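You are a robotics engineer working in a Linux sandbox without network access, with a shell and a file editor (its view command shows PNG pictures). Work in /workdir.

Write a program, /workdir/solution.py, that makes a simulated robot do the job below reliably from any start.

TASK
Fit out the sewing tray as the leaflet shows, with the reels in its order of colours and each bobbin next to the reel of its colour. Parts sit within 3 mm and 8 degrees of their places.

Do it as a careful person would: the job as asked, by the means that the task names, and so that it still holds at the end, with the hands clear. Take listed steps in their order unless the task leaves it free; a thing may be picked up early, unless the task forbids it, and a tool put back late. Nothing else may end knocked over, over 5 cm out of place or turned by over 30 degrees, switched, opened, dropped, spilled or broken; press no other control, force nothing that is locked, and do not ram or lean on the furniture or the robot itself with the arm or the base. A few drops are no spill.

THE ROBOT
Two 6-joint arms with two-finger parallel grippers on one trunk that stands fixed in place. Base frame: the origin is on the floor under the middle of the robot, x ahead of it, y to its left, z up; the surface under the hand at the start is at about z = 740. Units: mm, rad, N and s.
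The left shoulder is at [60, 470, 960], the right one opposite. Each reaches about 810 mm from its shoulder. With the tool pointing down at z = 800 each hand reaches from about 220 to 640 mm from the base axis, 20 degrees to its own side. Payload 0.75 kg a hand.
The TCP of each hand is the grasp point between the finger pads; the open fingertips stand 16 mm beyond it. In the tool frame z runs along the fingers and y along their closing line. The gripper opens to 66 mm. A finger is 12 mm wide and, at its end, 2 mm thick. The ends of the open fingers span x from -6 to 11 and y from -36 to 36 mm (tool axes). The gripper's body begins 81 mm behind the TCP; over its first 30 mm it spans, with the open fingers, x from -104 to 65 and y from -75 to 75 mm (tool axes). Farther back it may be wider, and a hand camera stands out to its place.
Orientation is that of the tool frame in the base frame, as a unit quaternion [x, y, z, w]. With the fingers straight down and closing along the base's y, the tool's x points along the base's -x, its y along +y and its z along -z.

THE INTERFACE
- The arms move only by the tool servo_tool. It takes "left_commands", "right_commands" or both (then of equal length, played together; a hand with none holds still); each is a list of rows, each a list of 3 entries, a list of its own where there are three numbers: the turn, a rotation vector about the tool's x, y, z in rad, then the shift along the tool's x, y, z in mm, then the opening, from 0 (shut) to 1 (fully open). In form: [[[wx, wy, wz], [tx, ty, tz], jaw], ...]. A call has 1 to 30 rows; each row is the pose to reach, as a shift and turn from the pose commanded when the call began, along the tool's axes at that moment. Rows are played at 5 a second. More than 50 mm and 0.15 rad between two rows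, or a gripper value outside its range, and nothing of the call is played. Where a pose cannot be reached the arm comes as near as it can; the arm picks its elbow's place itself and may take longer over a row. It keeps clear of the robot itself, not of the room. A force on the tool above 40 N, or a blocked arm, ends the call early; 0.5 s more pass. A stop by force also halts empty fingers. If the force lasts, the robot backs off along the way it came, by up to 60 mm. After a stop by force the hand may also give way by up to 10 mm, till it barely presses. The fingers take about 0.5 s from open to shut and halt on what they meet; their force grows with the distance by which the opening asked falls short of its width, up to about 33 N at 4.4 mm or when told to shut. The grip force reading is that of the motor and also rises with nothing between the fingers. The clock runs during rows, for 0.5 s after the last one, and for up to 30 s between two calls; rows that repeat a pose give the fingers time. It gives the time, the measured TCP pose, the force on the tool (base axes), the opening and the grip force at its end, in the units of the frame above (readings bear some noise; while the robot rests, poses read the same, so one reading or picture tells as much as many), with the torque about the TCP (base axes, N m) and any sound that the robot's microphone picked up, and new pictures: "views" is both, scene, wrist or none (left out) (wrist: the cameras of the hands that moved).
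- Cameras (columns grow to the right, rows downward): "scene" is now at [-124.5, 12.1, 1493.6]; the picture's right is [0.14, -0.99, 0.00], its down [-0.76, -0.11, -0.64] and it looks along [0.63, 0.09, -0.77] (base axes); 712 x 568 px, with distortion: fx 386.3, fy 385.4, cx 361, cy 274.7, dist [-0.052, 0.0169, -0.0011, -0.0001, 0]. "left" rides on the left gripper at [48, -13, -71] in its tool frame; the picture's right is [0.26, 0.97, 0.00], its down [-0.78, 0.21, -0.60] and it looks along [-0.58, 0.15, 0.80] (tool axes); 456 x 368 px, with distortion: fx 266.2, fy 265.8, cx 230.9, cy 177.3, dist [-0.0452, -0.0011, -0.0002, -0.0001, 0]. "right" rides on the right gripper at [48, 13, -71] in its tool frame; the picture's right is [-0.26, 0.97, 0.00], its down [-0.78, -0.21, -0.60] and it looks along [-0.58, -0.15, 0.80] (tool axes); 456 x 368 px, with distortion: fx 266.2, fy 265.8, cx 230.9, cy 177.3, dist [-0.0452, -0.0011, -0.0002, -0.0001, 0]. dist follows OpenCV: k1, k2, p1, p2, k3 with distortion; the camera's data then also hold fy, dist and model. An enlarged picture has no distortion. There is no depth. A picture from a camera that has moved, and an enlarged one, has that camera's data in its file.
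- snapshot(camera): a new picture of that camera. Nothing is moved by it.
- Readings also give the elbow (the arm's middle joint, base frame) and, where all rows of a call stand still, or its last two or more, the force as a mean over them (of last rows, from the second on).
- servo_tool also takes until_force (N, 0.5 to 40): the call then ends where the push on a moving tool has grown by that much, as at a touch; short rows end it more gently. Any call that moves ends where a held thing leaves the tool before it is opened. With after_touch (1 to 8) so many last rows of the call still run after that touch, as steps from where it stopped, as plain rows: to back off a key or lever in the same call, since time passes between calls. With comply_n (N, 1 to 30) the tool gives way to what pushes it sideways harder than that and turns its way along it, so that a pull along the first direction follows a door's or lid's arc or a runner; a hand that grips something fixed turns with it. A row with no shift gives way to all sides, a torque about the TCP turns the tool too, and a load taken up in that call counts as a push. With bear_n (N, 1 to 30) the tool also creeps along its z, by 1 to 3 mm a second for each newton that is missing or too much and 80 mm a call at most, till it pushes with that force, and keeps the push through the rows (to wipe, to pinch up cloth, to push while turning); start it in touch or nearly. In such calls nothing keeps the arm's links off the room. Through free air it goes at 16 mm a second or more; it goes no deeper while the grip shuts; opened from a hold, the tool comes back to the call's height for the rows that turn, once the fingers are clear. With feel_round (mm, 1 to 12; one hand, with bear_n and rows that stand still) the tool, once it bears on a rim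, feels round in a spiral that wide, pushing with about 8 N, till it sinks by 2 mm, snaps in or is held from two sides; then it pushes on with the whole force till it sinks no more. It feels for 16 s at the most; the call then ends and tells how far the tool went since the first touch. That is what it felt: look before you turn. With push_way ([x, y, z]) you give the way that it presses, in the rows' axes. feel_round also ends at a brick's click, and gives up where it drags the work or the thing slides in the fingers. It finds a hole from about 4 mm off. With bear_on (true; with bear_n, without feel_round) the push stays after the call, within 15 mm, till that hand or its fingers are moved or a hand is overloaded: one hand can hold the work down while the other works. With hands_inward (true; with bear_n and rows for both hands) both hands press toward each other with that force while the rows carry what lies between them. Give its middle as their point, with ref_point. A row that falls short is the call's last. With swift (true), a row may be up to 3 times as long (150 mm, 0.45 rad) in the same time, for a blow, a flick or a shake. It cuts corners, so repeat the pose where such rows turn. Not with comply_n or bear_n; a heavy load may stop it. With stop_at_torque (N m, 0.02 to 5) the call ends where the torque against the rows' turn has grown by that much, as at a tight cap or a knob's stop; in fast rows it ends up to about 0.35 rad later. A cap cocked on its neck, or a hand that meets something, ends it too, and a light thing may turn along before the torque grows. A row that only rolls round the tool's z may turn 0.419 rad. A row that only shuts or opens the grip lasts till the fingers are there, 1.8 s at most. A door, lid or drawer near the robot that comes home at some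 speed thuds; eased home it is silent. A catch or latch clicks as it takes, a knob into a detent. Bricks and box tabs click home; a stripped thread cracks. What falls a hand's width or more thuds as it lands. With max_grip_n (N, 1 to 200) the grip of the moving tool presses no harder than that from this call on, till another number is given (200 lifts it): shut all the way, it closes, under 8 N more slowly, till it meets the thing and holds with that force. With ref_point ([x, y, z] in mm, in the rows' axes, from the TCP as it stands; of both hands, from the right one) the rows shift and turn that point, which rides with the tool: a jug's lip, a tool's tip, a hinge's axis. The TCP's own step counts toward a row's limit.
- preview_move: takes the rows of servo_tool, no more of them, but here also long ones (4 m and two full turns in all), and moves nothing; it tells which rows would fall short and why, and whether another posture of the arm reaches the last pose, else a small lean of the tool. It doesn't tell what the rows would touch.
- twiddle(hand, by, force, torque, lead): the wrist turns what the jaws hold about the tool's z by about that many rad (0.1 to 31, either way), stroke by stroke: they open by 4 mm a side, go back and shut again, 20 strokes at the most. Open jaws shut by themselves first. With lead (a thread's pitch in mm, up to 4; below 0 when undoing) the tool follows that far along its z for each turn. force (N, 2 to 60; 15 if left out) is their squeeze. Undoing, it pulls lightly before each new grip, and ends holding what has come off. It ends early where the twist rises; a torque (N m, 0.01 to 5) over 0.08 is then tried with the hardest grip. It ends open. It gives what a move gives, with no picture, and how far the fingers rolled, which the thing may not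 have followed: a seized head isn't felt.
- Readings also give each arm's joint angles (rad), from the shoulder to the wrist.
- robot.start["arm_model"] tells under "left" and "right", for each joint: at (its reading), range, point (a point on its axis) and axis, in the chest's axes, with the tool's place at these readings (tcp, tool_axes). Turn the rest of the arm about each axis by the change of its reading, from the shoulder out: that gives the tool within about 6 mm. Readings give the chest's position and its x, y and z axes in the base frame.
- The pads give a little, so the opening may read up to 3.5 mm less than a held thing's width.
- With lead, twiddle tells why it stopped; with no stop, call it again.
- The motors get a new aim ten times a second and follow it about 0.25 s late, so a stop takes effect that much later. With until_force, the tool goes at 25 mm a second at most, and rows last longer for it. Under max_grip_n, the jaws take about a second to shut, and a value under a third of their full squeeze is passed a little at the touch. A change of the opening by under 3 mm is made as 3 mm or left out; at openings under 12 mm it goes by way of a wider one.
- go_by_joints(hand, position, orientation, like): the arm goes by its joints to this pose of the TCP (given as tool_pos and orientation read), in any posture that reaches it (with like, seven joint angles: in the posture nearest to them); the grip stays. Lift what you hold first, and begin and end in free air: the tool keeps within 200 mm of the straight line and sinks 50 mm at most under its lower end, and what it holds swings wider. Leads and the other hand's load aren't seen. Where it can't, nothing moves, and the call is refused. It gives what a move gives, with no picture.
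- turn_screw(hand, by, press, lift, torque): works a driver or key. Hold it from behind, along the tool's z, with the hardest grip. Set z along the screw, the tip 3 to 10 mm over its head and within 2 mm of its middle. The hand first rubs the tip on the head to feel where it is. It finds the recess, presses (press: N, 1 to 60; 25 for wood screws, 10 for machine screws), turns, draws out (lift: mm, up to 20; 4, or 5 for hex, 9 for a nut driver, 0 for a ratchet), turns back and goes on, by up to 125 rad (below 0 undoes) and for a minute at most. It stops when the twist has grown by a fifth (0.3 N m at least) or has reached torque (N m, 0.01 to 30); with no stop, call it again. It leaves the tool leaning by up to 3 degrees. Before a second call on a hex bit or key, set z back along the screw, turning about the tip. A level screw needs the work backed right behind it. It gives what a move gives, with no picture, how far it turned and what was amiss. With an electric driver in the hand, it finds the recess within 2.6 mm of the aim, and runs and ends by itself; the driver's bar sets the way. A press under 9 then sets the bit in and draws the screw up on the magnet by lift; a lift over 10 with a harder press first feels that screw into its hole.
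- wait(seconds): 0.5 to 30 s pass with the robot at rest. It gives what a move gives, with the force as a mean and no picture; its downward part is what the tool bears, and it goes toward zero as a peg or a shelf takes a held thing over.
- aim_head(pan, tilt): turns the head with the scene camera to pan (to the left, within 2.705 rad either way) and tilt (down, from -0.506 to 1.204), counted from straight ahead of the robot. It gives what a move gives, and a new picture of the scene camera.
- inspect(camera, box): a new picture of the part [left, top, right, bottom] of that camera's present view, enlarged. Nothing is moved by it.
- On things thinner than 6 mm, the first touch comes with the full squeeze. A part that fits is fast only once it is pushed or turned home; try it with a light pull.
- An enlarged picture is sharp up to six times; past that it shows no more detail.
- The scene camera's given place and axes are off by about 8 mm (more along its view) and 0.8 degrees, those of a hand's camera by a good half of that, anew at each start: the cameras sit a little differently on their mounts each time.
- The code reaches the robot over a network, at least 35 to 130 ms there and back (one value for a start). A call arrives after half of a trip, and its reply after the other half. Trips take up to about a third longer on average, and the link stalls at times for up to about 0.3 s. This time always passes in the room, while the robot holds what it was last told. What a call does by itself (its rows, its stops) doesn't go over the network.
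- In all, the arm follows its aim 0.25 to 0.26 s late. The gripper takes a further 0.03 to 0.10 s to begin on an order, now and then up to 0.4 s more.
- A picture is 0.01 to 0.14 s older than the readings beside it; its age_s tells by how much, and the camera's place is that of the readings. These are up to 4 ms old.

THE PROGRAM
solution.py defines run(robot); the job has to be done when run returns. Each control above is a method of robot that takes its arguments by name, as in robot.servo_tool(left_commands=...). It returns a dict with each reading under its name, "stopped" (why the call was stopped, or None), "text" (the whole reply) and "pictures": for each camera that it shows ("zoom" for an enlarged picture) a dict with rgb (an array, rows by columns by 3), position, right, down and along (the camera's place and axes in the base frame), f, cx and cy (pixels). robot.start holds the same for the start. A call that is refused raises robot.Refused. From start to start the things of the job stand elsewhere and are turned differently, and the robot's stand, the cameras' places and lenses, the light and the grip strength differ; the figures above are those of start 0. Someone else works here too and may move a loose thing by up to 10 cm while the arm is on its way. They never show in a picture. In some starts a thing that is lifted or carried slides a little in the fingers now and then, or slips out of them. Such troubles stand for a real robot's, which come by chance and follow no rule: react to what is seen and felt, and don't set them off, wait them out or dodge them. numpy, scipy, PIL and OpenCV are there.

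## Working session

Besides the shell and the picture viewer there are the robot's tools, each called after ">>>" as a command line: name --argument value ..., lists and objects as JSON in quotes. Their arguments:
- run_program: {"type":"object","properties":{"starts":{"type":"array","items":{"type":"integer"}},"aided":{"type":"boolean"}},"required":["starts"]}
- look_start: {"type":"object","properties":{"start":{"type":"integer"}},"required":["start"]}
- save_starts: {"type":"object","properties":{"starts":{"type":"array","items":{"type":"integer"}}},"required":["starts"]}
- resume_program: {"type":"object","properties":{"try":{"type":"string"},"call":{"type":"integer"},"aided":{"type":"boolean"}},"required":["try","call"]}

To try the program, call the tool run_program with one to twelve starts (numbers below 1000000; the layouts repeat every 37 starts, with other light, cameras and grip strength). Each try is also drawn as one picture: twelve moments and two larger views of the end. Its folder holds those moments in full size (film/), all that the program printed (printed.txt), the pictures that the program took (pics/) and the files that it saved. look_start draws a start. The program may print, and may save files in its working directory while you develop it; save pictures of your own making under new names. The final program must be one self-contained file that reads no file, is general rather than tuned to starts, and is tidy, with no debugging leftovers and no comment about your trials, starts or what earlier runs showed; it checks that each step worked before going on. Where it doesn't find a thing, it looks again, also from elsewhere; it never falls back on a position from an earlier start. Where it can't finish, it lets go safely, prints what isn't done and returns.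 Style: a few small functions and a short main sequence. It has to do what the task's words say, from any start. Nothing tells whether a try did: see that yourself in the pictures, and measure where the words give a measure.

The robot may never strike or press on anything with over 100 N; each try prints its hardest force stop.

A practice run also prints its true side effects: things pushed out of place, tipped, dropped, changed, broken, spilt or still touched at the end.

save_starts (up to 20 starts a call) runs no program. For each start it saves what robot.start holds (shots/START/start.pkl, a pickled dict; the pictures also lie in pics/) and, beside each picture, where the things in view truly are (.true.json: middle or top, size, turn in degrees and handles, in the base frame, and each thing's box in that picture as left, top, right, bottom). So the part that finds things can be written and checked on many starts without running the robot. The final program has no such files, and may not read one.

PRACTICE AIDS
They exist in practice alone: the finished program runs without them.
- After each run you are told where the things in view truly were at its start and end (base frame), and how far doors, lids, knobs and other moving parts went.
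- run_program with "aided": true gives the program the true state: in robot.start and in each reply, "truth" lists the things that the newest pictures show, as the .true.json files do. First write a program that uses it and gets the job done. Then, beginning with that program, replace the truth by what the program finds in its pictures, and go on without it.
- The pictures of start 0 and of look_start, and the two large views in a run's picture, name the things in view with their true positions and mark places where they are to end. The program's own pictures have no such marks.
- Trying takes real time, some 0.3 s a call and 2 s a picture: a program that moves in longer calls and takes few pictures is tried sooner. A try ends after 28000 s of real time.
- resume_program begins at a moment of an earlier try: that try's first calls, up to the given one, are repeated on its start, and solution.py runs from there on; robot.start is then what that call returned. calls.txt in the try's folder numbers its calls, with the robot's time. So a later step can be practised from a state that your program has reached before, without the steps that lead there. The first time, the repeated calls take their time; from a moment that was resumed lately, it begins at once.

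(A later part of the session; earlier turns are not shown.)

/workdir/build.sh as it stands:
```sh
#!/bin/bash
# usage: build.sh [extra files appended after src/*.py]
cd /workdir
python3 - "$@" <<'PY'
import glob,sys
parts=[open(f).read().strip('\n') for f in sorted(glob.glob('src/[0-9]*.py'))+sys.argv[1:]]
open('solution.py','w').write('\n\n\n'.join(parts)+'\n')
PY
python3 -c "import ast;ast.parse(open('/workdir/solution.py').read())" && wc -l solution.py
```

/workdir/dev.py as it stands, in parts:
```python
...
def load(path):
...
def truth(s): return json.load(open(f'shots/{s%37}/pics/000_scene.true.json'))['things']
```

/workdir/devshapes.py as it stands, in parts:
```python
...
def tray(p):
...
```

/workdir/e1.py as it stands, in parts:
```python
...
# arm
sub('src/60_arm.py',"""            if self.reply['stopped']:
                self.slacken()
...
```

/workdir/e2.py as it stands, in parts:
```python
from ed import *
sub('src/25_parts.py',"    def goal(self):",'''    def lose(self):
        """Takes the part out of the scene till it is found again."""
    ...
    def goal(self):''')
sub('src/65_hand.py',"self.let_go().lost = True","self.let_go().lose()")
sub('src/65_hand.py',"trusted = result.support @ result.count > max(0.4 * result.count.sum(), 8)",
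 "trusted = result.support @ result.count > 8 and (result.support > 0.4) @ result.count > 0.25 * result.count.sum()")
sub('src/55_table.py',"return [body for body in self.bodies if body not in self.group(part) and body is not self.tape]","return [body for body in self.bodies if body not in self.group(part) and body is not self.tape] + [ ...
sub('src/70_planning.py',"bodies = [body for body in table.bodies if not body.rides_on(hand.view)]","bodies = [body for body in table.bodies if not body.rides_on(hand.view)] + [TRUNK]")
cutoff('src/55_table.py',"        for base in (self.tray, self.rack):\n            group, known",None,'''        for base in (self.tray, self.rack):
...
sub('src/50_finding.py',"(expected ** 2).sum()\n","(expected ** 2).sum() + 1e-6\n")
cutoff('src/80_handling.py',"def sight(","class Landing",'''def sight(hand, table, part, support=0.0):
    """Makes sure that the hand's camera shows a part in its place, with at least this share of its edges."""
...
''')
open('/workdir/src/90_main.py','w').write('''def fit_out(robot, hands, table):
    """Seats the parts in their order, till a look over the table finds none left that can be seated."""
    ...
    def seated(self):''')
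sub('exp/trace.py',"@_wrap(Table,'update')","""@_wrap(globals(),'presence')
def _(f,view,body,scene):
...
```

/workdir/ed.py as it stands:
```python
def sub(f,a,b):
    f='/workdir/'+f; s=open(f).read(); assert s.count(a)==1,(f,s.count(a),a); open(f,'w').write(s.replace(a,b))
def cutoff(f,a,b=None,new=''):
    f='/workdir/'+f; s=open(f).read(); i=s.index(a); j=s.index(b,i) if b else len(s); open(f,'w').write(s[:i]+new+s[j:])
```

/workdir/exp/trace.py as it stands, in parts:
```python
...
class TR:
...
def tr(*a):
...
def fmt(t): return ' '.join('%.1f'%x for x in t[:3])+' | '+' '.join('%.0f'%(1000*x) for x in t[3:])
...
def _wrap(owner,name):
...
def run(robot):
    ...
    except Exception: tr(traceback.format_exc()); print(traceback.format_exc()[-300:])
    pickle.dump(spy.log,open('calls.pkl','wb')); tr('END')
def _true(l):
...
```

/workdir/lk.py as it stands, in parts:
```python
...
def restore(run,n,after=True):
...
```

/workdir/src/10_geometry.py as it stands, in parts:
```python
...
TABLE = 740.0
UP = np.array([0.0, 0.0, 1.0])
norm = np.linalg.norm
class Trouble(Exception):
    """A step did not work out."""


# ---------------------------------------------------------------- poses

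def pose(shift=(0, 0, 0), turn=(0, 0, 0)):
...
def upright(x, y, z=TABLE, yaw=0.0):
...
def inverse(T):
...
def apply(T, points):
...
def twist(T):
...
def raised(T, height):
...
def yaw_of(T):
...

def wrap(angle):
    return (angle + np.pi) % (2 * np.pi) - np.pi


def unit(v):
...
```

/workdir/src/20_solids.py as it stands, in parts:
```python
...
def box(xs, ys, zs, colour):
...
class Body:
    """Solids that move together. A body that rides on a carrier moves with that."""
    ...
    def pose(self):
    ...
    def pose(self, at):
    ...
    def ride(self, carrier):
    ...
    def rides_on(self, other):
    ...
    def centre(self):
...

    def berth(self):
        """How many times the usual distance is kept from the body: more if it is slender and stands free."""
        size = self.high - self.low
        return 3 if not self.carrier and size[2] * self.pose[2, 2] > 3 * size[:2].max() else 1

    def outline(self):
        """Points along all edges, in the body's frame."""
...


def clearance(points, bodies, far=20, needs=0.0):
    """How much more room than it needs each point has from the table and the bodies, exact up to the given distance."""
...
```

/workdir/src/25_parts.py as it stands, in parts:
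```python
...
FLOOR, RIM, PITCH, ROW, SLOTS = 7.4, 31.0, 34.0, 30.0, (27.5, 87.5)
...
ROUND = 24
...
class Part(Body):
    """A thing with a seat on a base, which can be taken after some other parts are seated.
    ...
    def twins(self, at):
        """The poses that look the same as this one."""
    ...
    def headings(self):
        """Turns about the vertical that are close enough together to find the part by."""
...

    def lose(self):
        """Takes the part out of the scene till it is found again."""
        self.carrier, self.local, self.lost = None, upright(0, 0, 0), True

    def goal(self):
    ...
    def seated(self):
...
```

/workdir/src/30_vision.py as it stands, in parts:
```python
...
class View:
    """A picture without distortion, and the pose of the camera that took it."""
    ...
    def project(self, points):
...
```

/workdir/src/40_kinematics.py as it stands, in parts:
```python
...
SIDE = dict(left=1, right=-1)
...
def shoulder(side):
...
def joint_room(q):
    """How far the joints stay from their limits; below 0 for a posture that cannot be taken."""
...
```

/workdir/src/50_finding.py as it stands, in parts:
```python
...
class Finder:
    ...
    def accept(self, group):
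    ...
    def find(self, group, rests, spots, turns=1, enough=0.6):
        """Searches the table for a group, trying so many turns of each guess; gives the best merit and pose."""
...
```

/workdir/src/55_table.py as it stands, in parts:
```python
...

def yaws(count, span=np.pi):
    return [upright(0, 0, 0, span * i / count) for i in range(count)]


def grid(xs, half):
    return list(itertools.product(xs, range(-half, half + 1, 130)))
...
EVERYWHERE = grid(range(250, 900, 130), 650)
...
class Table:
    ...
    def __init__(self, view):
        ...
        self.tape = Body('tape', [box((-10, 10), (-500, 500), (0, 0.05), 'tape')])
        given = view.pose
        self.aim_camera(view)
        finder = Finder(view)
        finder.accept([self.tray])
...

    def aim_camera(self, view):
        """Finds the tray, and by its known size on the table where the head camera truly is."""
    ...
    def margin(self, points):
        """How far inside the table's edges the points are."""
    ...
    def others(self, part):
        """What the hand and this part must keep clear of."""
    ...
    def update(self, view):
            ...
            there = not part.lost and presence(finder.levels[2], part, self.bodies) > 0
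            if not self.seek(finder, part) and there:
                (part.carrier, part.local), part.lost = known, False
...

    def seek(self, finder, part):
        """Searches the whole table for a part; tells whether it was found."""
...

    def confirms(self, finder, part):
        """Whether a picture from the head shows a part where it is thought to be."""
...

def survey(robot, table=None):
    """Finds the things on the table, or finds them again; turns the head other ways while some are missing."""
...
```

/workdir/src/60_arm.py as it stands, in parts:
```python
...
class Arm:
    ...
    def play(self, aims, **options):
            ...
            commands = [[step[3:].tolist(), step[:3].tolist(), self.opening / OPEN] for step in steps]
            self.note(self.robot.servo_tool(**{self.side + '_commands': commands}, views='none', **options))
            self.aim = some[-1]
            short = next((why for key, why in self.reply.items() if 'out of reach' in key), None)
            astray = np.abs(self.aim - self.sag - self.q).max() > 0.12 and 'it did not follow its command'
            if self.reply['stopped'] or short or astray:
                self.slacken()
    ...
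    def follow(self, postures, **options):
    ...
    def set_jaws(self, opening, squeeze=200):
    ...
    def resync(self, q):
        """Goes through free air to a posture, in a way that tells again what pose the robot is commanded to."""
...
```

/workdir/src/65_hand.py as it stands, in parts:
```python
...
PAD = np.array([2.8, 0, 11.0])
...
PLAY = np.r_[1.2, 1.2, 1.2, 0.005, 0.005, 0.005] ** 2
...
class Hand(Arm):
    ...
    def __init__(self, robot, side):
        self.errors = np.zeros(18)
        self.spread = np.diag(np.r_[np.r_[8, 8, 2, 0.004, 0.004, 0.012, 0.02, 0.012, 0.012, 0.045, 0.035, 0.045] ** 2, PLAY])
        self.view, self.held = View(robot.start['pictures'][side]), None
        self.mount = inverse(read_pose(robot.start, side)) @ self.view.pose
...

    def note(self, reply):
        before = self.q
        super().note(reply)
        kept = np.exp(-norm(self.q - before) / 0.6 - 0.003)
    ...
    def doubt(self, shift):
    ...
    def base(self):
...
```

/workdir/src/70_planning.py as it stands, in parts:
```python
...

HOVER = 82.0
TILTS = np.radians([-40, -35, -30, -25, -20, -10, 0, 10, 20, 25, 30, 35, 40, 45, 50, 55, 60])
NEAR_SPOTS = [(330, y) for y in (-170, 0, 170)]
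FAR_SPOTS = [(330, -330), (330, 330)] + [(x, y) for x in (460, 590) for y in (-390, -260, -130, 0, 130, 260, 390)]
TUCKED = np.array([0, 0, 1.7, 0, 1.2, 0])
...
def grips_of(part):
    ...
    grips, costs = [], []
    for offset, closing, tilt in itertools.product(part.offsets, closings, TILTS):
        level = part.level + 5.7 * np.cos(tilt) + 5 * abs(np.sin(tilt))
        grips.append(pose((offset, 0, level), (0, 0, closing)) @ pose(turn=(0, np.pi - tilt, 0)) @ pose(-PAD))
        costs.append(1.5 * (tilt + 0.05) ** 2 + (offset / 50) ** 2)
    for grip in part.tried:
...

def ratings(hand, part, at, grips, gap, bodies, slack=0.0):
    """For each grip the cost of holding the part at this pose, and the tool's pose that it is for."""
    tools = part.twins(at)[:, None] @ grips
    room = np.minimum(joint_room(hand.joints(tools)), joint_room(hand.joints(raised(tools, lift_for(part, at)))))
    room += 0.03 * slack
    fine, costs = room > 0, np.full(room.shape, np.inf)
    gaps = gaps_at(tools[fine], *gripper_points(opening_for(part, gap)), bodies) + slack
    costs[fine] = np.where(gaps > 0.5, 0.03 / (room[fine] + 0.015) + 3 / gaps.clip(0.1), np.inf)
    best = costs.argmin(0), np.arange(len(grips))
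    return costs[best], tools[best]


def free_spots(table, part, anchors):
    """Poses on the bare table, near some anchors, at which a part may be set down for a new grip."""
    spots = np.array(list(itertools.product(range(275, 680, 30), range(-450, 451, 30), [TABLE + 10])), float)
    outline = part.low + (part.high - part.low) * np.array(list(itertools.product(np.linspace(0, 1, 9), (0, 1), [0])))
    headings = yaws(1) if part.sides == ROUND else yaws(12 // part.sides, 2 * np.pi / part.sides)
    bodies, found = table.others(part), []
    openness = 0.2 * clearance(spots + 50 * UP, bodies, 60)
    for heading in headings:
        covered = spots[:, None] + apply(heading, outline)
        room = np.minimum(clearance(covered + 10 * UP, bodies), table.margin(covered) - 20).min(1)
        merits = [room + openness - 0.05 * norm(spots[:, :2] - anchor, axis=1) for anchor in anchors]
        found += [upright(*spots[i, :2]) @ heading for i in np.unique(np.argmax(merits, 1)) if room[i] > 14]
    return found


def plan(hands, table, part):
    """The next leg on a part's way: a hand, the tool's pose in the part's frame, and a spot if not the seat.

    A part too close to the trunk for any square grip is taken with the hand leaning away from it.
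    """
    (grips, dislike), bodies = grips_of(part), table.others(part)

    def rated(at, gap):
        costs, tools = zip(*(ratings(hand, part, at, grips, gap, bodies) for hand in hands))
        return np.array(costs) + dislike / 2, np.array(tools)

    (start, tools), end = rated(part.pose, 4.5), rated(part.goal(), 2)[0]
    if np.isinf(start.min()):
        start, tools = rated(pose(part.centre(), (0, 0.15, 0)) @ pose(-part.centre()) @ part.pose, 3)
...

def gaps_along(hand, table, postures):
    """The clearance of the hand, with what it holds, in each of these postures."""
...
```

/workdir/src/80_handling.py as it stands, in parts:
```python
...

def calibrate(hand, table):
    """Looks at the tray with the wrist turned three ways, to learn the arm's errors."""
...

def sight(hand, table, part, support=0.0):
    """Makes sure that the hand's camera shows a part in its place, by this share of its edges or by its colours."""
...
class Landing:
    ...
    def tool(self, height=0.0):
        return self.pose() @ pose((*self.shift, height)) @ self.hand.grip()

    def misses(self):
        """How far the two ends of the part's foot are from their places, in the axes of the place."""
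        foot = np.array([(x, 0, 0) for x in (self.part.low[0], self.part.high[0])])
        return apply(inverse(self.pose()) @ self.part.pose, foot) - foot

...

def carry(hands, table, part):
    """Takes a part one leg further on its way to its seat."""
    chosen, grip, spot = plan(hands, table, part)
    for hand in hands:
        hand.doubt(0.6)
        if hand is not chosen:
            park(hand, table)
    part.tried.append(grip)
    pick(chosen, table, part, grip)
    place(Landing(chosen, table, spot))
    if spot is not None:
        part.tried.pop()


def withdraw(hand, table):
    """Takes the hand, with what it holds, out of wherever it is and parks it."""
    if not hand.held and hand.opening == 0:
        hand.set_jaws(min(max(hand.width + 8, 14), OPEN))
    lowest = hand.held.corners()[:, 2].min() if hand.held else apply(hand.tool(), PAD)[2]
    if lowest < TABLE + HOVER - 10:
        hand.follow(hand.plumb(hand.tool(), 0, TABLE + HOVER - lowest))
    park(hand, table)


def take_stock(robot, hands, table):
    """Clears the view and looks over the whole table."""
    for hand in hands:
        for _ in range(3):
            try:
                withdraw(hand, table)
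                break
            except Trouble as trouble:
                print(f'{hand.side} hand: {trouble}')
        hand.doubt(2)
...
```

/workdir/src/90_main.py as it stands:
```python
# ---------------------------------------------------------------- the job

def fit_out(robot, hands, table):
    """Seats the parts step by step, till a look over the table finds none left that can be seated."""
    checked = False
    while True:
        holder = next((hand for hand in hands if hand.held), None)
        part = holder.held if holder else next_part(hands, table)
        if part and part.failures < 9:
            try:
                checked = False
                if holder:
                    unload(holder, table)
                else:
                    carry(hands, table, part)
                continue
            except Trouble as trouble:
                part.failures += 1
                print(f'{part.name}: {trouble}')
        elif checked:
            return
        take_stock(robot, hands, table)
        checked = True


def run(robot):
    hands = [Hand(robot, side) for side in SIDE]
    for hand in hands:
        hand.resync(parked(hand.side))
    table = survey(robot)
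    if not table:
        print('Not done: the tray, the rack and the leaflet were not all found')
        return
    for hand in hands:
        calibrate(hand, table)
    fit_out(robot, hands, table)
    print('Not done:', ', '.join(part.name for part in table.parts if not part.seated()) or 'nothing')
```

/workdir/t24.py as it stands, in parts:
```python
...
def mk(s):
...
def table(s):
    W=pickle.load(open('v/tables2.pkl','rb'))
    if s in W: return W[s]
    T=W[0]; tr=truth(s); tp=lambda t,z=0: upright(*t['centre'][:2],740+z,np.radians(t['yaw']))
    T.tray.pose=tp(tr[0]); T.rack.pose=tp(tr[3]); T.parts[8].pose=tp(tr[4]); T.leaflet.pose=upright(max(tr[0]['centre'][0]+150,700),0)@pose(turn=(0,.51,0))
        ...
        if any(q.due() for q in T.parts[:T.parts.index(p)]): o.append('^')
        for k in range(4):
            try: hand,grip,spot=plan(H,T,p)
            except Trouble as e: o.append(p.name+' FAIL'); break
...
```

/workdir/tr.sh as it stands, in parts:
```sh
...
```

View /workdir/v/a.png

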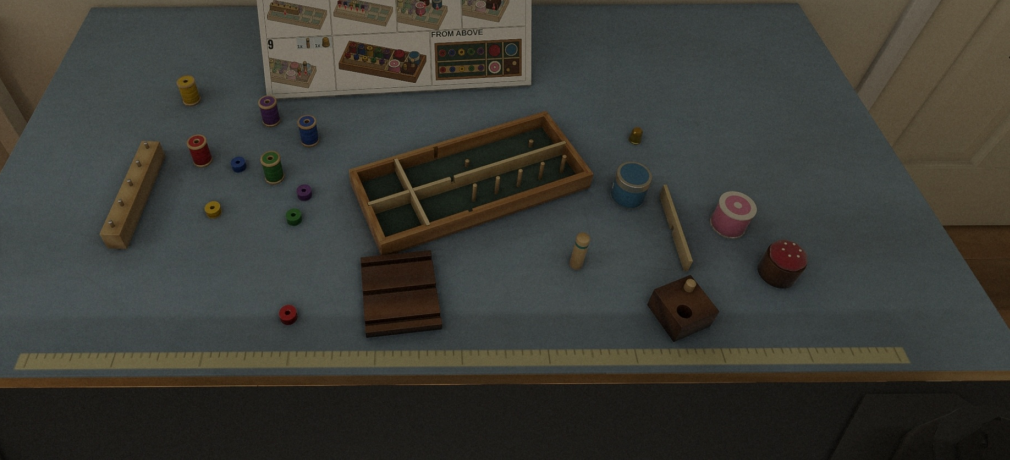

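```bash
cd /workdir && grep -n "TROUBLE\|RELEASED\|PLAN" runs/023_start3/trace.txt | head -8 | cut -c1-150; awk '/TROUBLE/{c++} c>=1' runs/023_start3/trace.txt | grep -v "  moved" | head -34 | cut -d' ' -f1,3- | sed 's/ F \[.*\] T/ T/; s/0\.\([0-9][0-9]\)/.\1/g' | cut -c1-140
```

```text
8:[29 88s] PLAN long divider right tilt 40 cost 0.1 grip [70.   -0.   18.58] from [442.35  13.82 745.  ] 
56:[73 164s] TROUBLE a pose is out of reach
83:[100 210s]     RELEASED long divider 0.0 -1.4 -0.0 | 0 0 9 False
84:[100 211s] TROUBLE no grip reaches it
87:[109 223s] TROUBLE no grip reaches it
90:[116 231s] TROUBLE no grip reaches it
93:[123 239s] TROUBLE no grip reaches it
96:[130 246s] TROUBLE no grip reaches it
[73 TROUBLE a pose is out of reach
[83 survey 23
[83 UPDATE rair:.84 shod:.86 shod:.87 blob:.98 pinp:.90 canc:.81 ribr:.88 neec:.89 redr:.89 blur:.81 yelr:.73 grer:.86 purr:.87 thit:.83 red
[84   held .73 0.1 -0.1 0.1 | 13 -10 8
[87   look 24 r corr -2.6 9.4 3.5 | -16 -0 -13 pinp:.90 canc:.84 neec:.97
[87   held .63 0.1 -0.1 0.1 | 12 -7 9
[87     LAND long divider h 84.9 err -0.7 -13.1 83.0 | -19 -13 13 TRUE [ 317.3 -137.2   72.6] tilt 3
[89   reach 2 miss 0.5 0.2 0.2 -0.7 | -3 -2 2 run-in 0 w 4.0
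[90   look 25 r corr -0.1 0.1 0.1 | -0 1 0 pinp:.64 canc:.60 neec:.69
[90   held .65 0.1 -0.1 0.1 | 14 -10 8
[90     LAND long divider h 13.8 err -0.1 -0.4 13.3 | -2 3 0 TRUE [ 322.3 -148.7    3.6] tilt 1
[90     ATTEMPT long divider [0. 0.]
[91   reach 1 miss 0.9 -0.4 0.3 1.4 | 1 -0 2 run-in 0 w 4.0
[92   look 26 r corr -0.0 -0.1 0.0 | -0 1 -0 pinp:.82 canc:.69 neec:.92
[92   held .77 0.0 -0.0 0.0 | 0 -0 -0
[92     LAND long divider h 6.3 err 0.0 0.7 3.0 | -5 -22 -8 TRUE [ 322.2 -149.6   -5.4] tilt 1
[94   look 27 r corr -0.1 -0.0 0.1 | 0 0 -0 pinp:.93 canc:.78 neec:.95
[94   held .78 0.1 -0.1 0.1 | 3 -4 3
[94     LAND long divider h 2.4 err 0.6 0.2 -0.6 | -6 -20 -6 TRUE [ 321.3 -148.6   -7.4] tilt 1
[96   look 28 r corr -0.0 0.0 -0.0 | 1 0 -0 pinp:.97 canc:.77 neec:.95
[96   held .73 -0.2 0.1 -0.1 | 1 5 0
[96     LAND long divider h 2.0 err 0.1 -1.6 -0.0 | -7 -14 6 TRUE [ 320.5 -146.5   -7.4] tilt 0
[96     RESULT long divider True TRUE [ 320.5 -146.5   -7.4] tilt 0
[98   look 29 r corr 0.0 0.1 -0.1 | 1 -0 2 lond:.82 pinp:1.00 canc:.73 neec:.92
[100   look 30 r corr 0.3 0.3 -0.2 | -2 -0 0 lond:.91 pinp:.85 canc:.90 blob:1.00 neec:.94
[100     RELEASED long divider 0.0 -1.4 -0.0 | 0 0 9 False
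[100 TROUBLE no grip reaches it
[109 survey 31
[109 UPDATE lond:.87 rair:.83 shod:.86 shod:.89 blob:.98 pinp:.91 canc:.80 ribr:.88 neec:.86 redr:.89 blur:.81 yelr:.74 grer:.86 purr:.87 th
[109 TROUBLE no grip reaches it
[116 survey 32
[116 UPDATE lond:.87 rair:.83 shod:.85 shod:.88 blob:.98 pinp:.91 canc:.81 ribr:.89 neec:.88 redr:.89 blur:.81 yelr:.71 grer:.84 purr:.86 th
[116 TROUBLE no grip reaches it
[123 survey 33
```

```bash
cd /workdir && python3 - <<'E'
from ed import *
cutoff('src/20_solids.py','    def berth(self):','    def outline(self):','''    def berth(self):
        """How many times the usual distance is to be kept from the body."""
        return 1

''')
sub('src/10_geometry.py','''def wrap(angle):
    return (angle + np.pi) % (2 * np.pi) - np.pi
''','''def lies(T):
    """Whether a thing at this pose is not upright."""
    return T[2, 2] < 0.9


def yaws(count, span=np.pi):
    return [upright(0, 0, 0, span * i / count) for i in range(count)]
''')
sub('src/55_table.py','''def yaws(count, span=np.pi):
    return [upright(0, 0, 0, span * i / count) for i in range(count)]


''','')
sub('src/25_parts.py','''    def lose(self):
''','''    def on_side(self, count):
        """The ways in which the part may lie after a fall, each at so many headings."""
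        over = pose((-self.high[2] / 2, 0, self.width / 2), (0, np.pi / 2, 0))
        faces = [] if self.long else yaws(1 if self.sides == ROUND else 4, 2 * np.pi)
        return [heading @ over @ face for heading in yaws(count, 2 * np.pi) for face in faces]

    def berth(self):
        return 3 if not self.carrier and self.high[2] * self.pose[2, 2] > 3 * self.width else 1

    def lose(self):
''')
# seek
cutoff('src/55_table.py','    def seek(self, finder, part):','    def confirms(','''    def seek(self, finder, part, fallen=()):
        """Searches the table and the tray's floor for a part, upright or in other ways; tells whether it was found."""
        part.lose()
        found = [finder.find([part], part.headings(), EVERYWHERE, part.turns), finder.find([part], fallen, EVERYWHERE, 2, 0.8)]
        for i, (merit, at) in enumerate(found):
            if merit and (np.abs(apply(inverse(self.tray.pose) @ at, part.middle)) < self.tray.high)[:2].all():
                found[i] = finder.settle([part], raised(at, FLOOR))
        merit, at = max(found, key=lambda f: f[0])
        part.lose()
        if merit > 0.3:
            part.pose, part.lost = at, False
            finder.accept([part])
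        return not part.lost

''')
sub('src/55_table.py','if not self.seek(finder, part) and there:','if not self.seek(finder, part, part.on_side(24)) and there:')
# planning
sub('src/70_planning.py','''TILTS = np.radians([-40, -35, -30, -25, -20, -10, 0, 10, 20, 25, 30, 35, 40, 45, 50, 55, 60])
''','''TILTS = np.radians([-40, -35, -30, -25, -20, -10, 0, 10, 20, 25, 30, 35, 40, 45, 50, 55, 60])
SIDE_TILTS = np.radians([-130, -110, -90, -70, -50, 70, 90, 110, 130, 145])
''')
sub('src/70_planning.py','''    for offset, closing, tilt in itertools.product(part.offsets, closings, TILTS):
        level = part.level + 5.7 * np.cos(tilt) + 5 * abs(np.sin(tilt))
''','''    for offset, closing, tilt in itertools.product(part.offsets, closings, np.r_[TILTS, SIDE_TILTS]):
        level = part.level + 5.7 * np.cos(tilt) + 5 * abs(np.sin(tilt)) if tilt in TILTS else part.high[2] / 2
''')
sub('src/70_planning.py','''costs.append(1.5 * (tilt + 0.05) ** 2 + (offset / 50) ** 2)''','''costs.append((offset / 50) ** 2)''')
cutoff('src/70_planning.py','def ratings(','def gaps_along(','''def ratings(hand, part, at, grips, gap, bodies, slack=0.0):
    """For each grip the cost of holding the part at this pose, and the tool's pose that it is for."""
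    tools = part.twins(at)[:, None] @ grips
    tilts = np.arctan2(-tools[..., 2, 0], -tools[..., 2, 2])
    fine = (np.abs(tools[..., 2, 1]) < 0.2) & (np.abs(tilts - tilts.clip(TILTS[0], TILTS[-1])) < 0.03 + 0.3 * slack)
    room, costs = np.zeros(fine.shape), np.full(fine.shape, np.inf)
    room[fine] = np.min([joint_room(hand.joints(raised(tools[fine], h))) for h in (0, lift_for(part, at))], 0) + 0.03 * slack
    fine = room > 0
    gaps = gaps_at(tools[fine], *gripper_points(opening_for(part, gap)), bodies) + slack
    costs[fine] = np.where(gaps > 0.5, 0.03 / (room[fine] + 0.015) + 3 / gaps.clip(0.1) + 0.75 * (tilts[fine] + 0.05) ** 2, np.inf)
    best = costs.argmin(0), np.arange(len(grips))
    return costs[best], tools[best]


def seat_cost(hands, part, bodies):
    return min(ratings(hand, part, part.goal(), grips_of(part)[0], 2, bodies)[0].min() for hand in hands)


def free_spots(table, part, anchors):
    """Poses on the bare table, near some anchors, at which a part may be set down for a new grip."""
    spots = np.array(list(itertools.product(range(275, 680, 30), range(-450, 451, 30), [TABLE + 10])), float)
    outline = part.low + (part.high - part.low) * np.array(list(itertools.product(np.linspace(0, 1, 9), (0, 1), (0, 1))))
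    rests = yaws(1) if part.sides == ROUND else yaws(12 // part.sides, 2 * np.pi / part.sides)
    bodies, found = table.others(part), []
    openness = 0.2 * clearance(spots + 50 * UP, bodies, 60)
    for rest in rests + part.on_side(12 * lies(part.pose)):
        covered = spots[:, None] + np.unique(apply(rest, outline).round() * (1, 1, 0), axis=0)
        room = np.minimum(clearance(covered + 10 * UP, bodies), table.margin(covered) - 20).min(1)
        merits = [room + openness - 0.05 * norm(spots[:, :2] - anchor, axis=1) for anchor in anchors]
        found += [upright(*spots[i, :2]) @ rest for i in np.unique(np.argmax(merits, 1)) if room[i] > 14]
    return found


def plan(hands, table, part):
    """The next leg on a part's way: a hand, the tool's pose in the part's frame, and a spot if not the seat.

    A part too close to the trunk for any square grip is taken with the hand leaning away from it.
    A part that lies on its side is first stood up on the table.
    """
    (grips, dislike), bodies = grips_of(part), table.others(part)

    def rated(at, gap):
        costs, tools = zip(*(ratings(hand, part, raised(at, 1.5 * lies(at)), grips, gap, bodies) for hand in hands))
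        return np.array(costs) + dislike / 2, np.array(tools)

    (start, tools), end = rated(part.pose, 4.5), rated(part.goal(), 2)[0]
    if np.isinf(start.min()):
        start, tools = rated(pose(part.centre(), (0, 0.15, 0)) @ pose(-part.centre()) @ part.pose, 3)
    spots, stops, togo, bother = [], [], np.array([end]), 4.5 if part.long else 1.5
    costs = start + togo + 30 * lies(part.pose)
    for enough, anchors in ((3.5 + bother, NEAR_SPOTS), (9 + bother, FAR_SPOTS)):
        if costs.min() > enough and np.isfinite(start.min() + end.min()):
            spots += free_spots(table, part, anchors)
            stops += [rated(spot, 4.5)[0] for spot in spots[len(stops):]]
            for _ in range(3):
                togo = np.array([end] + [stop + bother + (stop + togo.min(0)).min() for stop in stops])
            costs = np.r_[costs[:1], start + togo[1:]]
    if np.isinf(costs.min()):
        raise Trouble('no grip reaches it')
    s, h, g = np.unravel_index(costs.argmin(), costs.shape)
    return hands[h], inverse(part.pose) @ tools[h, g], spots[s - 1] if s else None


def next_part(hands, table):
    """Of the parts that are due in the earliest step the first, or one whose seat the others would shut in."""
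    def urgency(part):
        bodies = table.others(part) + [Body(other.name, other.solids, other.goal()) for other in due if other is not part]
        return part.failures < 2, max(seat_cost(hands, part, bodies), 3)

    due = next(filter(None, ([part for part in step if part.due()] for step in table.steps)), [])
    return max(due, key=urgency, default=None)


''')
sub('src/80_handling.py','''return self.pose() @ pose((*self.shift, height)) @ self.hand.grip()''','''return pose((*self.shift, height)) @ self.pose() @ self.hand.grip()''')
sub('src/80_handling.py','''are from their places, in the axes of the place."""''','''are from their places."""''')
sub('src/80_handling.py','''return apply(inverse(self.pose()) @ self.part.pose, foot) - foot''','''return apply(self.part.pose, foot) - apply(self.pose(), foot)''')
E
grep -n "wrap(" src/*.py | head; cat > t56.py <<'E'
"""seat costs vs tray shift"""
from core import *
import sys
exec(open('t24.py').read().split('for s in map')[0])
for s in map(int,sys.argv[1:]):
    H=mk(s); T=table(s); known=T.tray.pose; o=[]
    for p in T.parts:
        c=[]
        for d in (0,15,30):
            T.tray.pose=pose((-d,0,0))@known; c.append(seat_cost(H,p,[b for b in T.others(p) if b is T.tray or b.rides_on(T.tray) or b is T.leaflet]))
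        T.tray.pose=known
        if c[0]-c[2]>0.4: o.append('%s:%.1f/%.1f/%.1f'%(p.name[:3]+p.name.split()[-1][0],*c))
        p.ride(None); p.pose=p.goal(); p.ride(p.base)
    print(s,known[:2,3].round(),' '.join(o),flush=True)
E
export OMP_NUM_THREADS=1; python3 t56.py 0 3 6 11 12 14 16 21 33 36 5 7
```

```text
0 [480. 109.] 
3 [598. -63.] lond:0.9/0.6/0.5 blur:3.3/1.8/1.3 yelr:1.6/1.3/1.1
6 [587. -48.] blur:inf/2.4/1.6 yelr:1.6/1.3/1.0
11 [522. -59.] rair:1.3/0.6/0.5
12 [ 560. -168.] 
14 [ 518. -112.] 
16 [ 575. -149.] 
21 [608. -42.] blur:1.3/1.0/0.8 yelr:2.2/1.6/1.3 grer:2.1/1.5/1.2 purr:1.6/1.2/1.1
33 [514. 115.] 
36 [ 539. -138.] shod:1.1/0.8/0.6 blob:5.9/5.8/2.8
5 [543. -23.] 
7 [555.  41.] purr:1.2/1.0/0.8
```

```bash
cd /workdir && python3 - <<'E'
from ed import *
E
cat sv.py; cat lk.py | head -40
```

```text
"""restore a saved survey: (view, table before update)"""
from core import *
def table_from(s):
    T=Table.__new__(Table); T.tray,T.rack,T.leaflet=Body('tray',tray_solids()),Body('rack',rack_solids()),Body('leaflet',leaflet_solids()); T.tape=Body('tape',[box((-10,10),(-500,500),(0,0.05),'tape')])
    T.parts=sum(make_steps(T.tray,THREADS),[])
    T.backdrop=[T.leaflet,T.tape,Body('beyond',[box((-300,220),(-900,900),(0,.05),'finger')],upright(0,0))]; T.sides=np.array([(-1,0,230.),(0,1,-600),(0,-1,-600)])
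    T.bodies=[T.tray,T.rack]+T.backdrop+T.parts; pool=list(T.bodies); B=[]
    for name,at,lost in zip(s['names'],s['poses'],s['lost']):
        b=next(b for b in pool if b.name==name); pool.remove(b); b.pose=at; b.lost=lost; B.append(b)
    for b,c in zip(B,s['carriers']):
        if c is not None: b.ride(B[c])
    T.head_error=s['camera']; return T
def survey_view(run,n):
    f,middle,at=pickle.load(open(f'/workdir/runs/{run}/survey{n:03d}.pkl','rb'))
    rgb=cv2.imread(f'/workdir/runs/{run}/survey{n:03d}.jpg')[...,::-1]
    return View(dict(rgb=rgb,f=f,cx=middle[0]+.5,cy=middle[1]+.5),at)
def survey_of(run,n):
    return survey_view(run,n),table_from(pickle.load(open(f'/workdir/runs/{run}/before{n:03d}.pkl','rb')))
"""lk.py RUN n1 n2 ... : overlays of saved looks (n = after, -n = before, rn = raw)"""
from core import *
import sys
def restore(run,n,after=True):
    s0,s1=pickle.load(open(f'/workdir/runs/{run}/look{n:03d}.pkl','rb')); s=s1 if after else s0
    pic=dict(s0['pic']); pic['rgb']=cv2.imdecode(pic['rgb'],1)
    T=Table.__new__(Table); T.tray,T.rack,T.leaflet=Body('tray',tray_solids()),Body('rack',rack_solids()),Body('leaflet',leaflet_solids()); T.tape=Body('tape',[box((-10,10),(-500,500),(0,0.05),'tape')])
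    T.parts=sum(make_steps(T.tray,THREADS),[])
    T.backdrop=[T.leaflet,T.tape,Body('beyond',[box((-300,220),(-900,900),(0,.05),'finger')],upright(0,0))]; T.sides=np.array([(-1,0,230.),(0,1,-600),(0,-1,-600)])
    T.bodies=[T.tray,T.rack]+T.backdrop+T.parts; pool=list(T.bodies); B=[]
    for name,at in zip(s['names'],s['poses']):
        b=next(b for b in pool if b.name==name); pool.remove(b); b.pose=at; B.append(b)
    for b,c in zip(B,s['carriers']):
        if c is not None: b.ride(B[c])
    h=Hand.__new__(Hand); h.side,h.q,h.width,h.errors,h.spread,h.mount,h.picture,h.taken=s['side'],s['q'],s['width'],s['errors'].copy(),s['spread'].copy(),s['mount'],pic,s['taken']
    h.view=View(pic,s['view']); h.fingers=[Body('finger',finger_solids(k),np.eye(4)) for k in(-1,1)]; h.show_fingers(); h.held=None
    if s['held']: h.held=B[s['held']]; h.held.ride(h.view)
    return h,T
if __name__=='__main__':
    ims=[]
    for a in sys.argv[2:]:
        h,T=restore(sys.argv[1],abs(int(a.strip('r'))),a[0]!='-'); sc=h.expose(T)
        im=overlay(h.view,[b for b in sc if b not in T.backdrop],sc,2) if a[0]!='r' else cv2.resize((h.view.rgb/h.view.gain.mean()*1.15).clip(0,255).astype(np.uint8),None,fx=2,fy=2,interpolation=cv2.INTER_CUBIC)
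        cv2.putText(im,a,(5,25),0,0.9,(255,255,0),2); ims.append(im)
    n=len(ims); sheet(ims,2 if n<=4 else 3,size=(800,650) if n<=2 else (700,565) if n<=4 else (600,485))
```

```bash
cd /workdir && export OMP_NUM_THREADS=1 && cat > t57.py <<'E'
from sv import *
from lk import restore
h,T=restore('023_start3',30); hl,_=restore('023_start3',3)
print(h.side,hl.side,h.errors[:12].round(3))
v,T=survey_of('023_start3',32); p=T.parts[0]; print(T.tray.pose[:2,3],p.pose[:2,3],yaw_of(p.pose))
g,d=grips_of(p); known=T.tray.pose
for H in (hl,h):
    s=ratings(H,p,p.pose,g,4.5,T.others(p))[0]; print(H.side,'start',s.min())
    for dd in (0,15,30):
        T.tray.pose=pose((-dd,0,0))@known; e=ratings(H,p,p.goal(),g,2,T.others(p))[0]; print('  end',dd,e.min(),(s+e).min())
    T.tray.pose=known
E
python3 t57.py; ./tr.sh 023_start3 29 73 150 | grep -v "held\|reach" | grep "LAND\|TRAY\|RES" | tail -12
```

```text
right left [-1.63  0.93  0.45 -0.    0.    0.01  0.01  0.01 -0.   -0.05  0.03  0.01]
[606.16 -59.47] [ 486.17 -389.3 ] 2.1032171801733375
left start inf
  end 0 inf inf
  end 15 1.319268756962351 inf
  end 30 0.9613138215960397 inf
right start 0.32613778214627354
  end 0 inf inf
  end 15 0.7268586489159906 1.161098429908825
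  end 30 0.53461942316964 0.9284276651484646
[43  LAND long divider h 74.4 err -0.2 2.4 74.2 | 10 -1 -2 tilt 1
[45  LAND long divider h 31.7 err -0.5 -0.1 31.0 | -10 -5 -4 tilt 1
[50  LAND long divider h 36.6 err -0.4 9.7 35.9 | 7 -5 -7 tilt 0
[55  LAND long divider h 30.4 err -1.3 -1.3 30.4 | -1 -0 5 tilt 0
[60  LAND long divider h 31.7 err -0.3 -1.4 31.3 | -0 -3 2 tilt 1
[65  LAND long divider h 34.2 err 1.3 0.1 33.7 | 4 3 4 tilt 0
[67  LAND long divider h 20.1 err 0.9 -0.0 19.8 | -4 2 2 tilt 1
[69  LAND long divider h 5.7 err 0.2 0.4 5.4 | 10 -1 -1 tilt 0
[71  LAND long divider h 16.4 err 4.0 0.2 13.5 | 39 -20 0 tilt 2
[73  LAND long divider h 35.6 err 3.9 -0.4 33.5 | 25 -14 -6 tilt 2
[73  RESULT long divider False TRUE [-0. 0. 31.6] tilt 2
```

```bash
cd /workdir && python3 - <<'E'
from ed import *
sub('src/10_geometry.py','''    """A step did not work out."""
''','''    """A step did not work out."""


MISHAPS = Trouble, ValueError, cv2.error
''')
sub('src/55_table.py','''        except Trouble as trouble:
            print(trouble)''','''        except MISHAPS as trouble:
            print(trouble)''')
sub('src/55_table.py','''        given = view.pose
        self.aim_camera(view)
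''','''        given, self.pulls = view.pose, 0
        self.aim_camera(view)
''')
sub('src/60_arm.py','''            self.note(self.robot.servo_tool(**{self.side + '_commands': commands}, views='none', **options))
''','''            try:
                self.note(self.robot.servo_tool(**{self.side + '_commands': commands}, views='none', **options))
            except self.robot.Refused as refusal:
                raise Trouble(f'a move was refused: {refusal}')
''')
sub('src/65_hand.py','''        self.errors = np.zeros(18)
        self.spread = np.diag(np.r_[np.r_[8, 8, 2, 0.004, 0.004, 0.012, 0.02, 0.012, 0.012, 0.045, 0.035, 0.045] ** 2, PLAY])
''','''        self.forget()
''')
sub('src/65_hand.py','''    def note(self, reply):
        before = self.q
''','''    def forget(self):
        self.errors, self.calibrated = np.zeros(18), False
        self.spread = np.diag(np.r_[np.r_[8, 8, 2, 0.004, 0.004, 0.012, 0.02, 0.012, 0.012, 0.045, 0.035, 0.045] ** 2, PLAY])

    def note(self, reply):
        before = self.q
''')
sub('src/70_planning.py','''def gaps_along(''','''def wanted_pull(hands, table, part):
    """How far to draw the tray toward the robot: once if a seat is barely in reach, again only if it is not."""
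    tray, known, costs = table.tray, table.tray.pose, []
    rim = apply(known, tray.outline()) * (1, 1, 0) + (TABLE + 10) * UP
    gaps = clearance(rim - np.outer(range(5, 31, 5), (1, 0, 0))[:, None], table.others(tray)).min(1)
    free = 5 * np.cumprod(gaps > 8).sum()
    for shift in (12, 0, -free):
        tray.pose = pose((shift, 0, 0)) @ known
        costs.append(seat_cost(hands, part, table.others(part)))
    tray.pose = known
    needed = np.isinf(costs[1]) and table.pulls < 4
    return free * (free >= 10 and (needed or not table.pulls and costs[0] > costs[2] + 1.2))


def plan_pull(hands, table):
    """A hand to take the tray by its near wall, and the tool's pose in the tray's frame."""
    near = upright(0, -62 * np.sign(table.tray.pose[0, 1]), 0)
    wall = Part('wall', [box((-90, 90), (-4.5, 4.5), (0, RIM), 'tray')], table.tray, near, width=9, level=RIM - 13,
                entry=0, sides=2, offsets=range(-80, 81, 20))
    grips, dislike = grips_of(wall)
    costs, tools = zip(*(ratings(hand, wall, wall.goal(), grips, 5, table.others(wall)) for hand in hands))
    if np.isinf(np.min(costs)):
        raise Trouble('no grip reaches the tray')
    h, g = np.unravel_index((costs + dislike).argmin(), np.shape(costs))
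    return hands[h], inverse(table.tray.pose) @ tools[h][g]


def gaps_along(''')
cutoff('src/80_handling.py','def calibrate(','def sight(','''def make_way(hands, table, chosen):
    for hand in hands:
        hand.doubt(0.6)
        if hand is not chosen:
            park(hand, table)


def calibrate(hand, table):
    """Looks at the tray with the wrist turned three ways, to learn the arm's errors."""
    toward, views = (table.tray.centre() - shoulder(hand.side))[:2], 0
    spot = shoulder(hand.side)[:2] + unit(toward) * min(540, norm(toward) - 110)
    hand.forget()
    for roll, tilt, height in ((0, 0.0, 150), (1.1, 0.2, 140), (-2.6, 0.6, 135)):
        tool = (upright(*spot, TABLE + height, np.arctan2(toward[1], toward[0])) @ pose(turn=(0, np.pi - tilt, 0))
                @ pose(turn=(0, 0, roll * SIDE[hand.side])))
        travel(hand, table, hand.joints(tool))
        views += hand.look(table).get(table.tray, 0) > 0.3
    if views < 2:
        raise Trouble('the tray is not where it should be')
    hand.calibrated = True
    park(hand, table)


''')
cutoff('src/80_handling.py','def carry(','def withdraw(','''def carry(hands, table, part):
    """Takes a part one leg further on its way to its seat."""
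    (hand, grip, spot), fallen = plan(hands, table, part), lies(part.pose)
    make_way(hands, table, hand)
    part.tried.append(grip)
    pick(hand, table, part, grip)
    place(Landing(hand, table, spot))
    if spot is not None:
        part.tried.pop()
    if fallen:
        take_stock(hands, table, sought=part)


def draw_tray(hands, table, distance):
    """Draws the tray toward the robot by its near wall."""
    tray, (hand, grip) = table.tray, plan_pull(hands, table)
    make_way(hands, table, hand)
    hand.opening = 20
    travel(hand, table, hand.posture(raised(tray.pose @ grip, 70), 20))
    for height in (30, 0):
        if not hand.look_at_tray(table):
            raise Trouble('the tray is not where it should be')
        reach(hand, table, raised(tray.pose @ grip, height), 2)
    hand.set_jaws(0)
    if not 5 < hand.width < 12:
        raise Trouble('the fingers did not close on the tray')
    table.pulls, before, aim = table.pulls + 1, hand.tool(), hand.tool(hand.asked)
    hand.follow([hand.posture(pose((-step, 0, 0)) @ aim) for step in np.linspace(0, distance, 10)])
    tray.pose = pose((hand.tool() - before)[:3, 3] * (1, 1, 0)) @ tray.pose
    take_stock(hands, table)


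''')
cutoff('src/80_handling.py','def take_stock(',None,'''def take_stock(hands, table, sought=None):
    """Clears the view and looks over the whole table, with a fresh search for one part if that is given."""
    for hand in hands:
        for _ in range(3):
            try:
                withdraw(hand, table)
                break
            except MISHAPS as trouble:
                print(f'{hand.side} hand: {trouble}')
        hand.doubt(2)
    if sought:
        sought.lose()
    survey(hands[0].robot, table)


def unload(hand, table):
    """Sets down on the table what a hand still holds, upright if it can."""
    hand.look_at_held(table)
    landings = [Landing(hand, table, spot) for spot in free_spots(table, hand.held, NEAR_SPOTS + FAR_SPOTS)]
    place(min(landings, key=lambda landing: landing.cost + 20 * lies(landing.spot)))
''')
open('src/90_main.py','w').write('''# ---------------------------------------------------------------- the job

def advance(hands, table, part):
    """Does the next thing that it takes to get a part seated."""
    for hand in hands:
        if hand.held:
            return unload(hand, table)
    for hand in hands:
        if not hand.calibrated or part.failures == 3:
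            calibrate(hand, table)
    distance = wanted_pull(hands, table, part)
    if distance:
        draw_tray(hands, table, distance)
    else:
        carry(hands, table, part)


def fit_out(hands, table):
    """Seats the parts step by step, till a look over the table finds none left that can be seated."""
    checked = False
    while True:
        part = next((hand.held for hand in hands if hand.held), None) or next_part(hands, table)
        if part and part.failures < 9:
            try:
                checked = False
                advance(hands, table, part)
                continue
            except MISHAPS as trouble:
                part.failures += 1
                print(f'{part.name}: {trouble}')
        elif checked:
            return
        take_stock(hands, table)
        checked = True


def run(robot):
    hands = [Hand(robot, side) for side in SIDE]
    for hand in hands:
        hand.resync(parked(hand.side))
    table = survey(robot)
    if not table:
        print('Not done: the tray, the rack and the leaflet were not all found')
        return
    fit_out(hands, table)
    print('Not done:', ', '.join(part.name for part in table.parts if not part.seated()) or 'nothing')
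''')
sub('sv.py',"T.head_error=s['camera'];","T.head_error=s['camera']; T.pulls=0;")
sub('t24.py',"    if s in W: return W[s]\n","    for t in W.values(): t.pulls=0\n    if s in W: return W[s]\n")
sub('t24.py',"        for k in range(4):\n","""        d=wanted_pull(H,T,p)
        if d:
            hand,grip=plan_pull(H,T); o.append('PULL%d(%s %s %.0f/%.0f)'%(d,p.name,hand.side[0],np.degrees(np.arcsin(-grip[2,0])),apply(grip,PAD)[0])); T.pulls+=1; T.tray.pose=pose((-d,0,0))@T.tray.pose; continue
        for k in range(4):
""")
E
grep -h "look [0-9] " runs/023_start*/trace.txt | sed 's/.*look //; s/corr.*| [-0-9]* [-0-9]* [-0-9]* //' | awk '{printf "%s%s:%s ", $1,$2,$3} NR%6==0{print ""}'
export OMP_NUM_THREADS=1; (python3 t24.py 0 3 6 11 12 14 > v/a.txt &  python3 t24.py 16 21 33 36 5 7 > v/b.txt; wait); cat v/a.txt v/b.txt
```

```text
2l:trat:0.95 3l:trat:0.88 4l:trat:0.95 5r:trat:0.84 6r:trat:0.88 7r:trat:0.87 
8l:trat:0.97 9l:trat:0.94 2l:trat:0.89 3l:trat:0.88 4l:trat:0.93 5r:trat:0.85 
6r:trat:0.80 7r:trat:0.80 8r:trat:0.79 9r:trat:0.75 2l:trat:0.88 3l:trat:0.86 
4l:trat:0.85 5r:trat:0.90 6r:trat:0.92 7r:trat:0.95 8r:trat:0.71 9r:trat:0.88 
2l:trat:0.89 3l:trat:0.89 4l:trat:0.81 5r:trat:0.90 6r:trat:0.94 7r:trat:0.96 
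8r:trat:0.75 9r:trat:0.64 2l:trat:0.91 3l:trat:0.87 4l:trat:0.78 5r:trat:0.91 
6r:trat:0.87 7r:trat:0.94 8l:trat:0.94 9l:racr:0.67 2l:trat:0.91 3l:trat:0.88 
4l:trat:0.94 5r:trat:0.89 6r:trat:0.91 7r:trat:0.96 8r:trat:0.79 9r:trat:0.74 
2l:trat:0.86 3l:trat:0.84 4l:trat:0.88 5r:trat:0.85 6r:trat:0.90 7r:trat:0.91 
8l:trat:0.94 9l:trat:0.59 2l:trat:0.93 3l:trat:0.90 4l:trat:0.94 5r:trat:0.89 
6r:trat:0.90 7r:trat:0.98 8r:trat:0.58 9r:racr:0.23 0 20 10s 
3 23 7s PULL30(long divider r -25/-0)
6 23 7s ^ ^ PULL25(yellow reel r -25/-0) ^
11 27 12s lond:r-10/-0@ yelr:l+55/-0 rair:l+0/0@
12 25 10s rair:l+0/-0@
14 27 13s rair:l+0/-0@
16 25 8s yelb:l+55/-0
21 21 6s lond:l-40/-75 ^ grer:l+55/-0 PULL30(yellow reel l 45/-20)
33 20 9s 
36 27 13s PULL30(short divider r -10/0) grer:l+55/0
5 20 7s 
7 20 7s 
```

```bash
cd /workdir && python3 - <<'E'
from ed import *
sub('src/70_planning.py','''    """How far to draw the tray toward the robot: once if a seat is barely in reach, again only if it is not."""''','''    """How far to draw the tray toward the robot: once if it is barely in reach, again only if a seat is not."""''')
sub('src/70_planning.py','''    needed = np.isinf(costs[1]) and table.pulls < 4
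    return free * (free >= 10 and (needed or not table.pulls and costs[0] > costs[2] + 1.2))
''','''    needed, helpful = np.isinf(costs[1]), costs[0] > costs[2] + 1.2 or known[0, 3] > FAR
    return free * (free >= 10 and table.pulls < (4 if needed else helpful))
''')
sub('src/70_planning.py','HOVER = 82.0\n','HOVER, FAR = 82.0, 580.0\n')
sub('src/80_handling.py','''    hand.calibrated = True
    park(hand, table)
''','''    hand.calibrated = True
''')
sub('src/90_main.py','''        if not hand.calibrated or part.failures == 3:
            calibrate(hand, table)
''','''        if not hand.calibrated:
            make_way(hands, table, hand)
            calibrate(hand, table)
''')
sub('src/90_main.py','''                print(f'{part.name}: {trouble}')
''','''                print(f'{part.name}: {trouble}')
                for hand in hands:
                    hand.calibrated &= part.failures != 3
''')
s=open('exp/trace.py').read()
s=s.replace('''    pickle.dump(spy.log,open('calls.pkl','wb')); tr('END')''','''    try: _check(spy)
    except Exception: tr(traceback.format_exc())
    pickle.dump(spy.log,open('calls.pkl','wb')); tr('END')''')
s+='''
@_wrap(globals(),'survey')
def _(f,*a,**k):
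    TR.table=f(*a,**k); return TR.table
@_wrap(globals(),'draw_tray')
def _(f,hands,table,d):
    b=table.tray.pose; tr('PULL',d); f(hands,table,d); tr('PULLED',fmt(twist(table.tray.pose)-twist(b)))
def _check(robot):
    if 'truth' not in robot.start or not TR.table: return
    T=TR.table; r=robot.aim_head(pan=0,tilt=0.8); v=View(r['pictures']['scene']); v.pose=v.pose@T.head_error; seen=list(r['truth'])
    for xs in((45,140),(100,140),(-140,10)):
        px=v.project(apply(T.tray.pose,list(itertools.product(xs,(-50,50),(20,60))))); seen+=robot.inspect(camera='scene',box=[int(x) for x in np.r_[px.min(0),px.max(0)]])['truth']
    pickle.dump(seen,open('endtruth.pkl','wb'))
    t=[t for t in seen if t['name']=='sewing tray'][0]; tray=upright(*t['centre'][:2],740,np.radians(t['yaw'])); out=[]; worst=0
    if abs(yaw_of(inverse(tray)@T.tray.pose))>2: tray=tray@upright(0,0,0,np.pi)
    for p in T.parts:
        seat=p.seat if p.base is T.tray else p.base.seat@p.seat; want=apply(seat,p.middle); key=p.name.split()
        c=[(apply(inverse(tray),t['centre'])-want,t) for t in seen if all(k in t['name'] for k in key)]
        if not c: out.append(p.name+':unseen'); continue
        d,t=min(c,key=lambda x:norm(x[0])); e=norm(d[:2]); worst=max(worst,e)
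        turn=(t['yaw']-np.degrees(yaw_of(tray@seat))+180/p.sides)%(360/p.sides)-180/p.sides if p.sides<ROUND else 0
        if e>1.3 or abs(d[2])>1.2 or t['tilt']>1 or abs(turn)>2: out.append('%s:%.1f,%.1f,%.1f t%d y%.0f'%(p.name,*d,t['tilt'],turn))
    tr('CHECK worst %.1f'%worst,'; '.join(out))
'''
open('exp/trace.py','w').write(s)
import pickle
L=pickle.load(open('runs/023_start0/calls.pkl','rb')); n={}
for c in L:
    for t in c[2].get('truth',[]): n[t['name']]=t
for k,t in n.items(): print(k,t['centre'],t.get('size'),t.get('yaw'),t.get('tilt'))
E
```

```text
sewing tray [480.0, 101.0, 761.0] [308.0, 133.0, 42.0] -91.0 0
long divider [480.0, 101.0, 760.0] [297.0, 5.0, 24.0] -92.0 0
short divider [480.0, 73.0, 760.0] [122.0, 5.0, 24.0] -1.0 0
bobbin rail [452.0, 161.0, 769.0] [162.0, 26.0, 43.0] -91.0 0
cotton reel [511.0, 92.0, 769.0] [27.0, 27.0, 42.0] -2.0 0
wound bobbin [451.0, 93.0, 786.0] [20.0, 20.0, 12.0] -110.0 0
pincushion [509.0, 43.0, 773.0] [46.0, 46.0, 51.0] -47.0 0
```

```bash
cd /workdir && sed -i "s/if all(k in t\['name'\] for k in key)\]/if key[-1] in t['name']]/" exp/trace.py && ./build.sh exp/trace.py
python3 -m pyflakes solution.py 2>/dev/null | head
```

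```text
2054 solution.py
```

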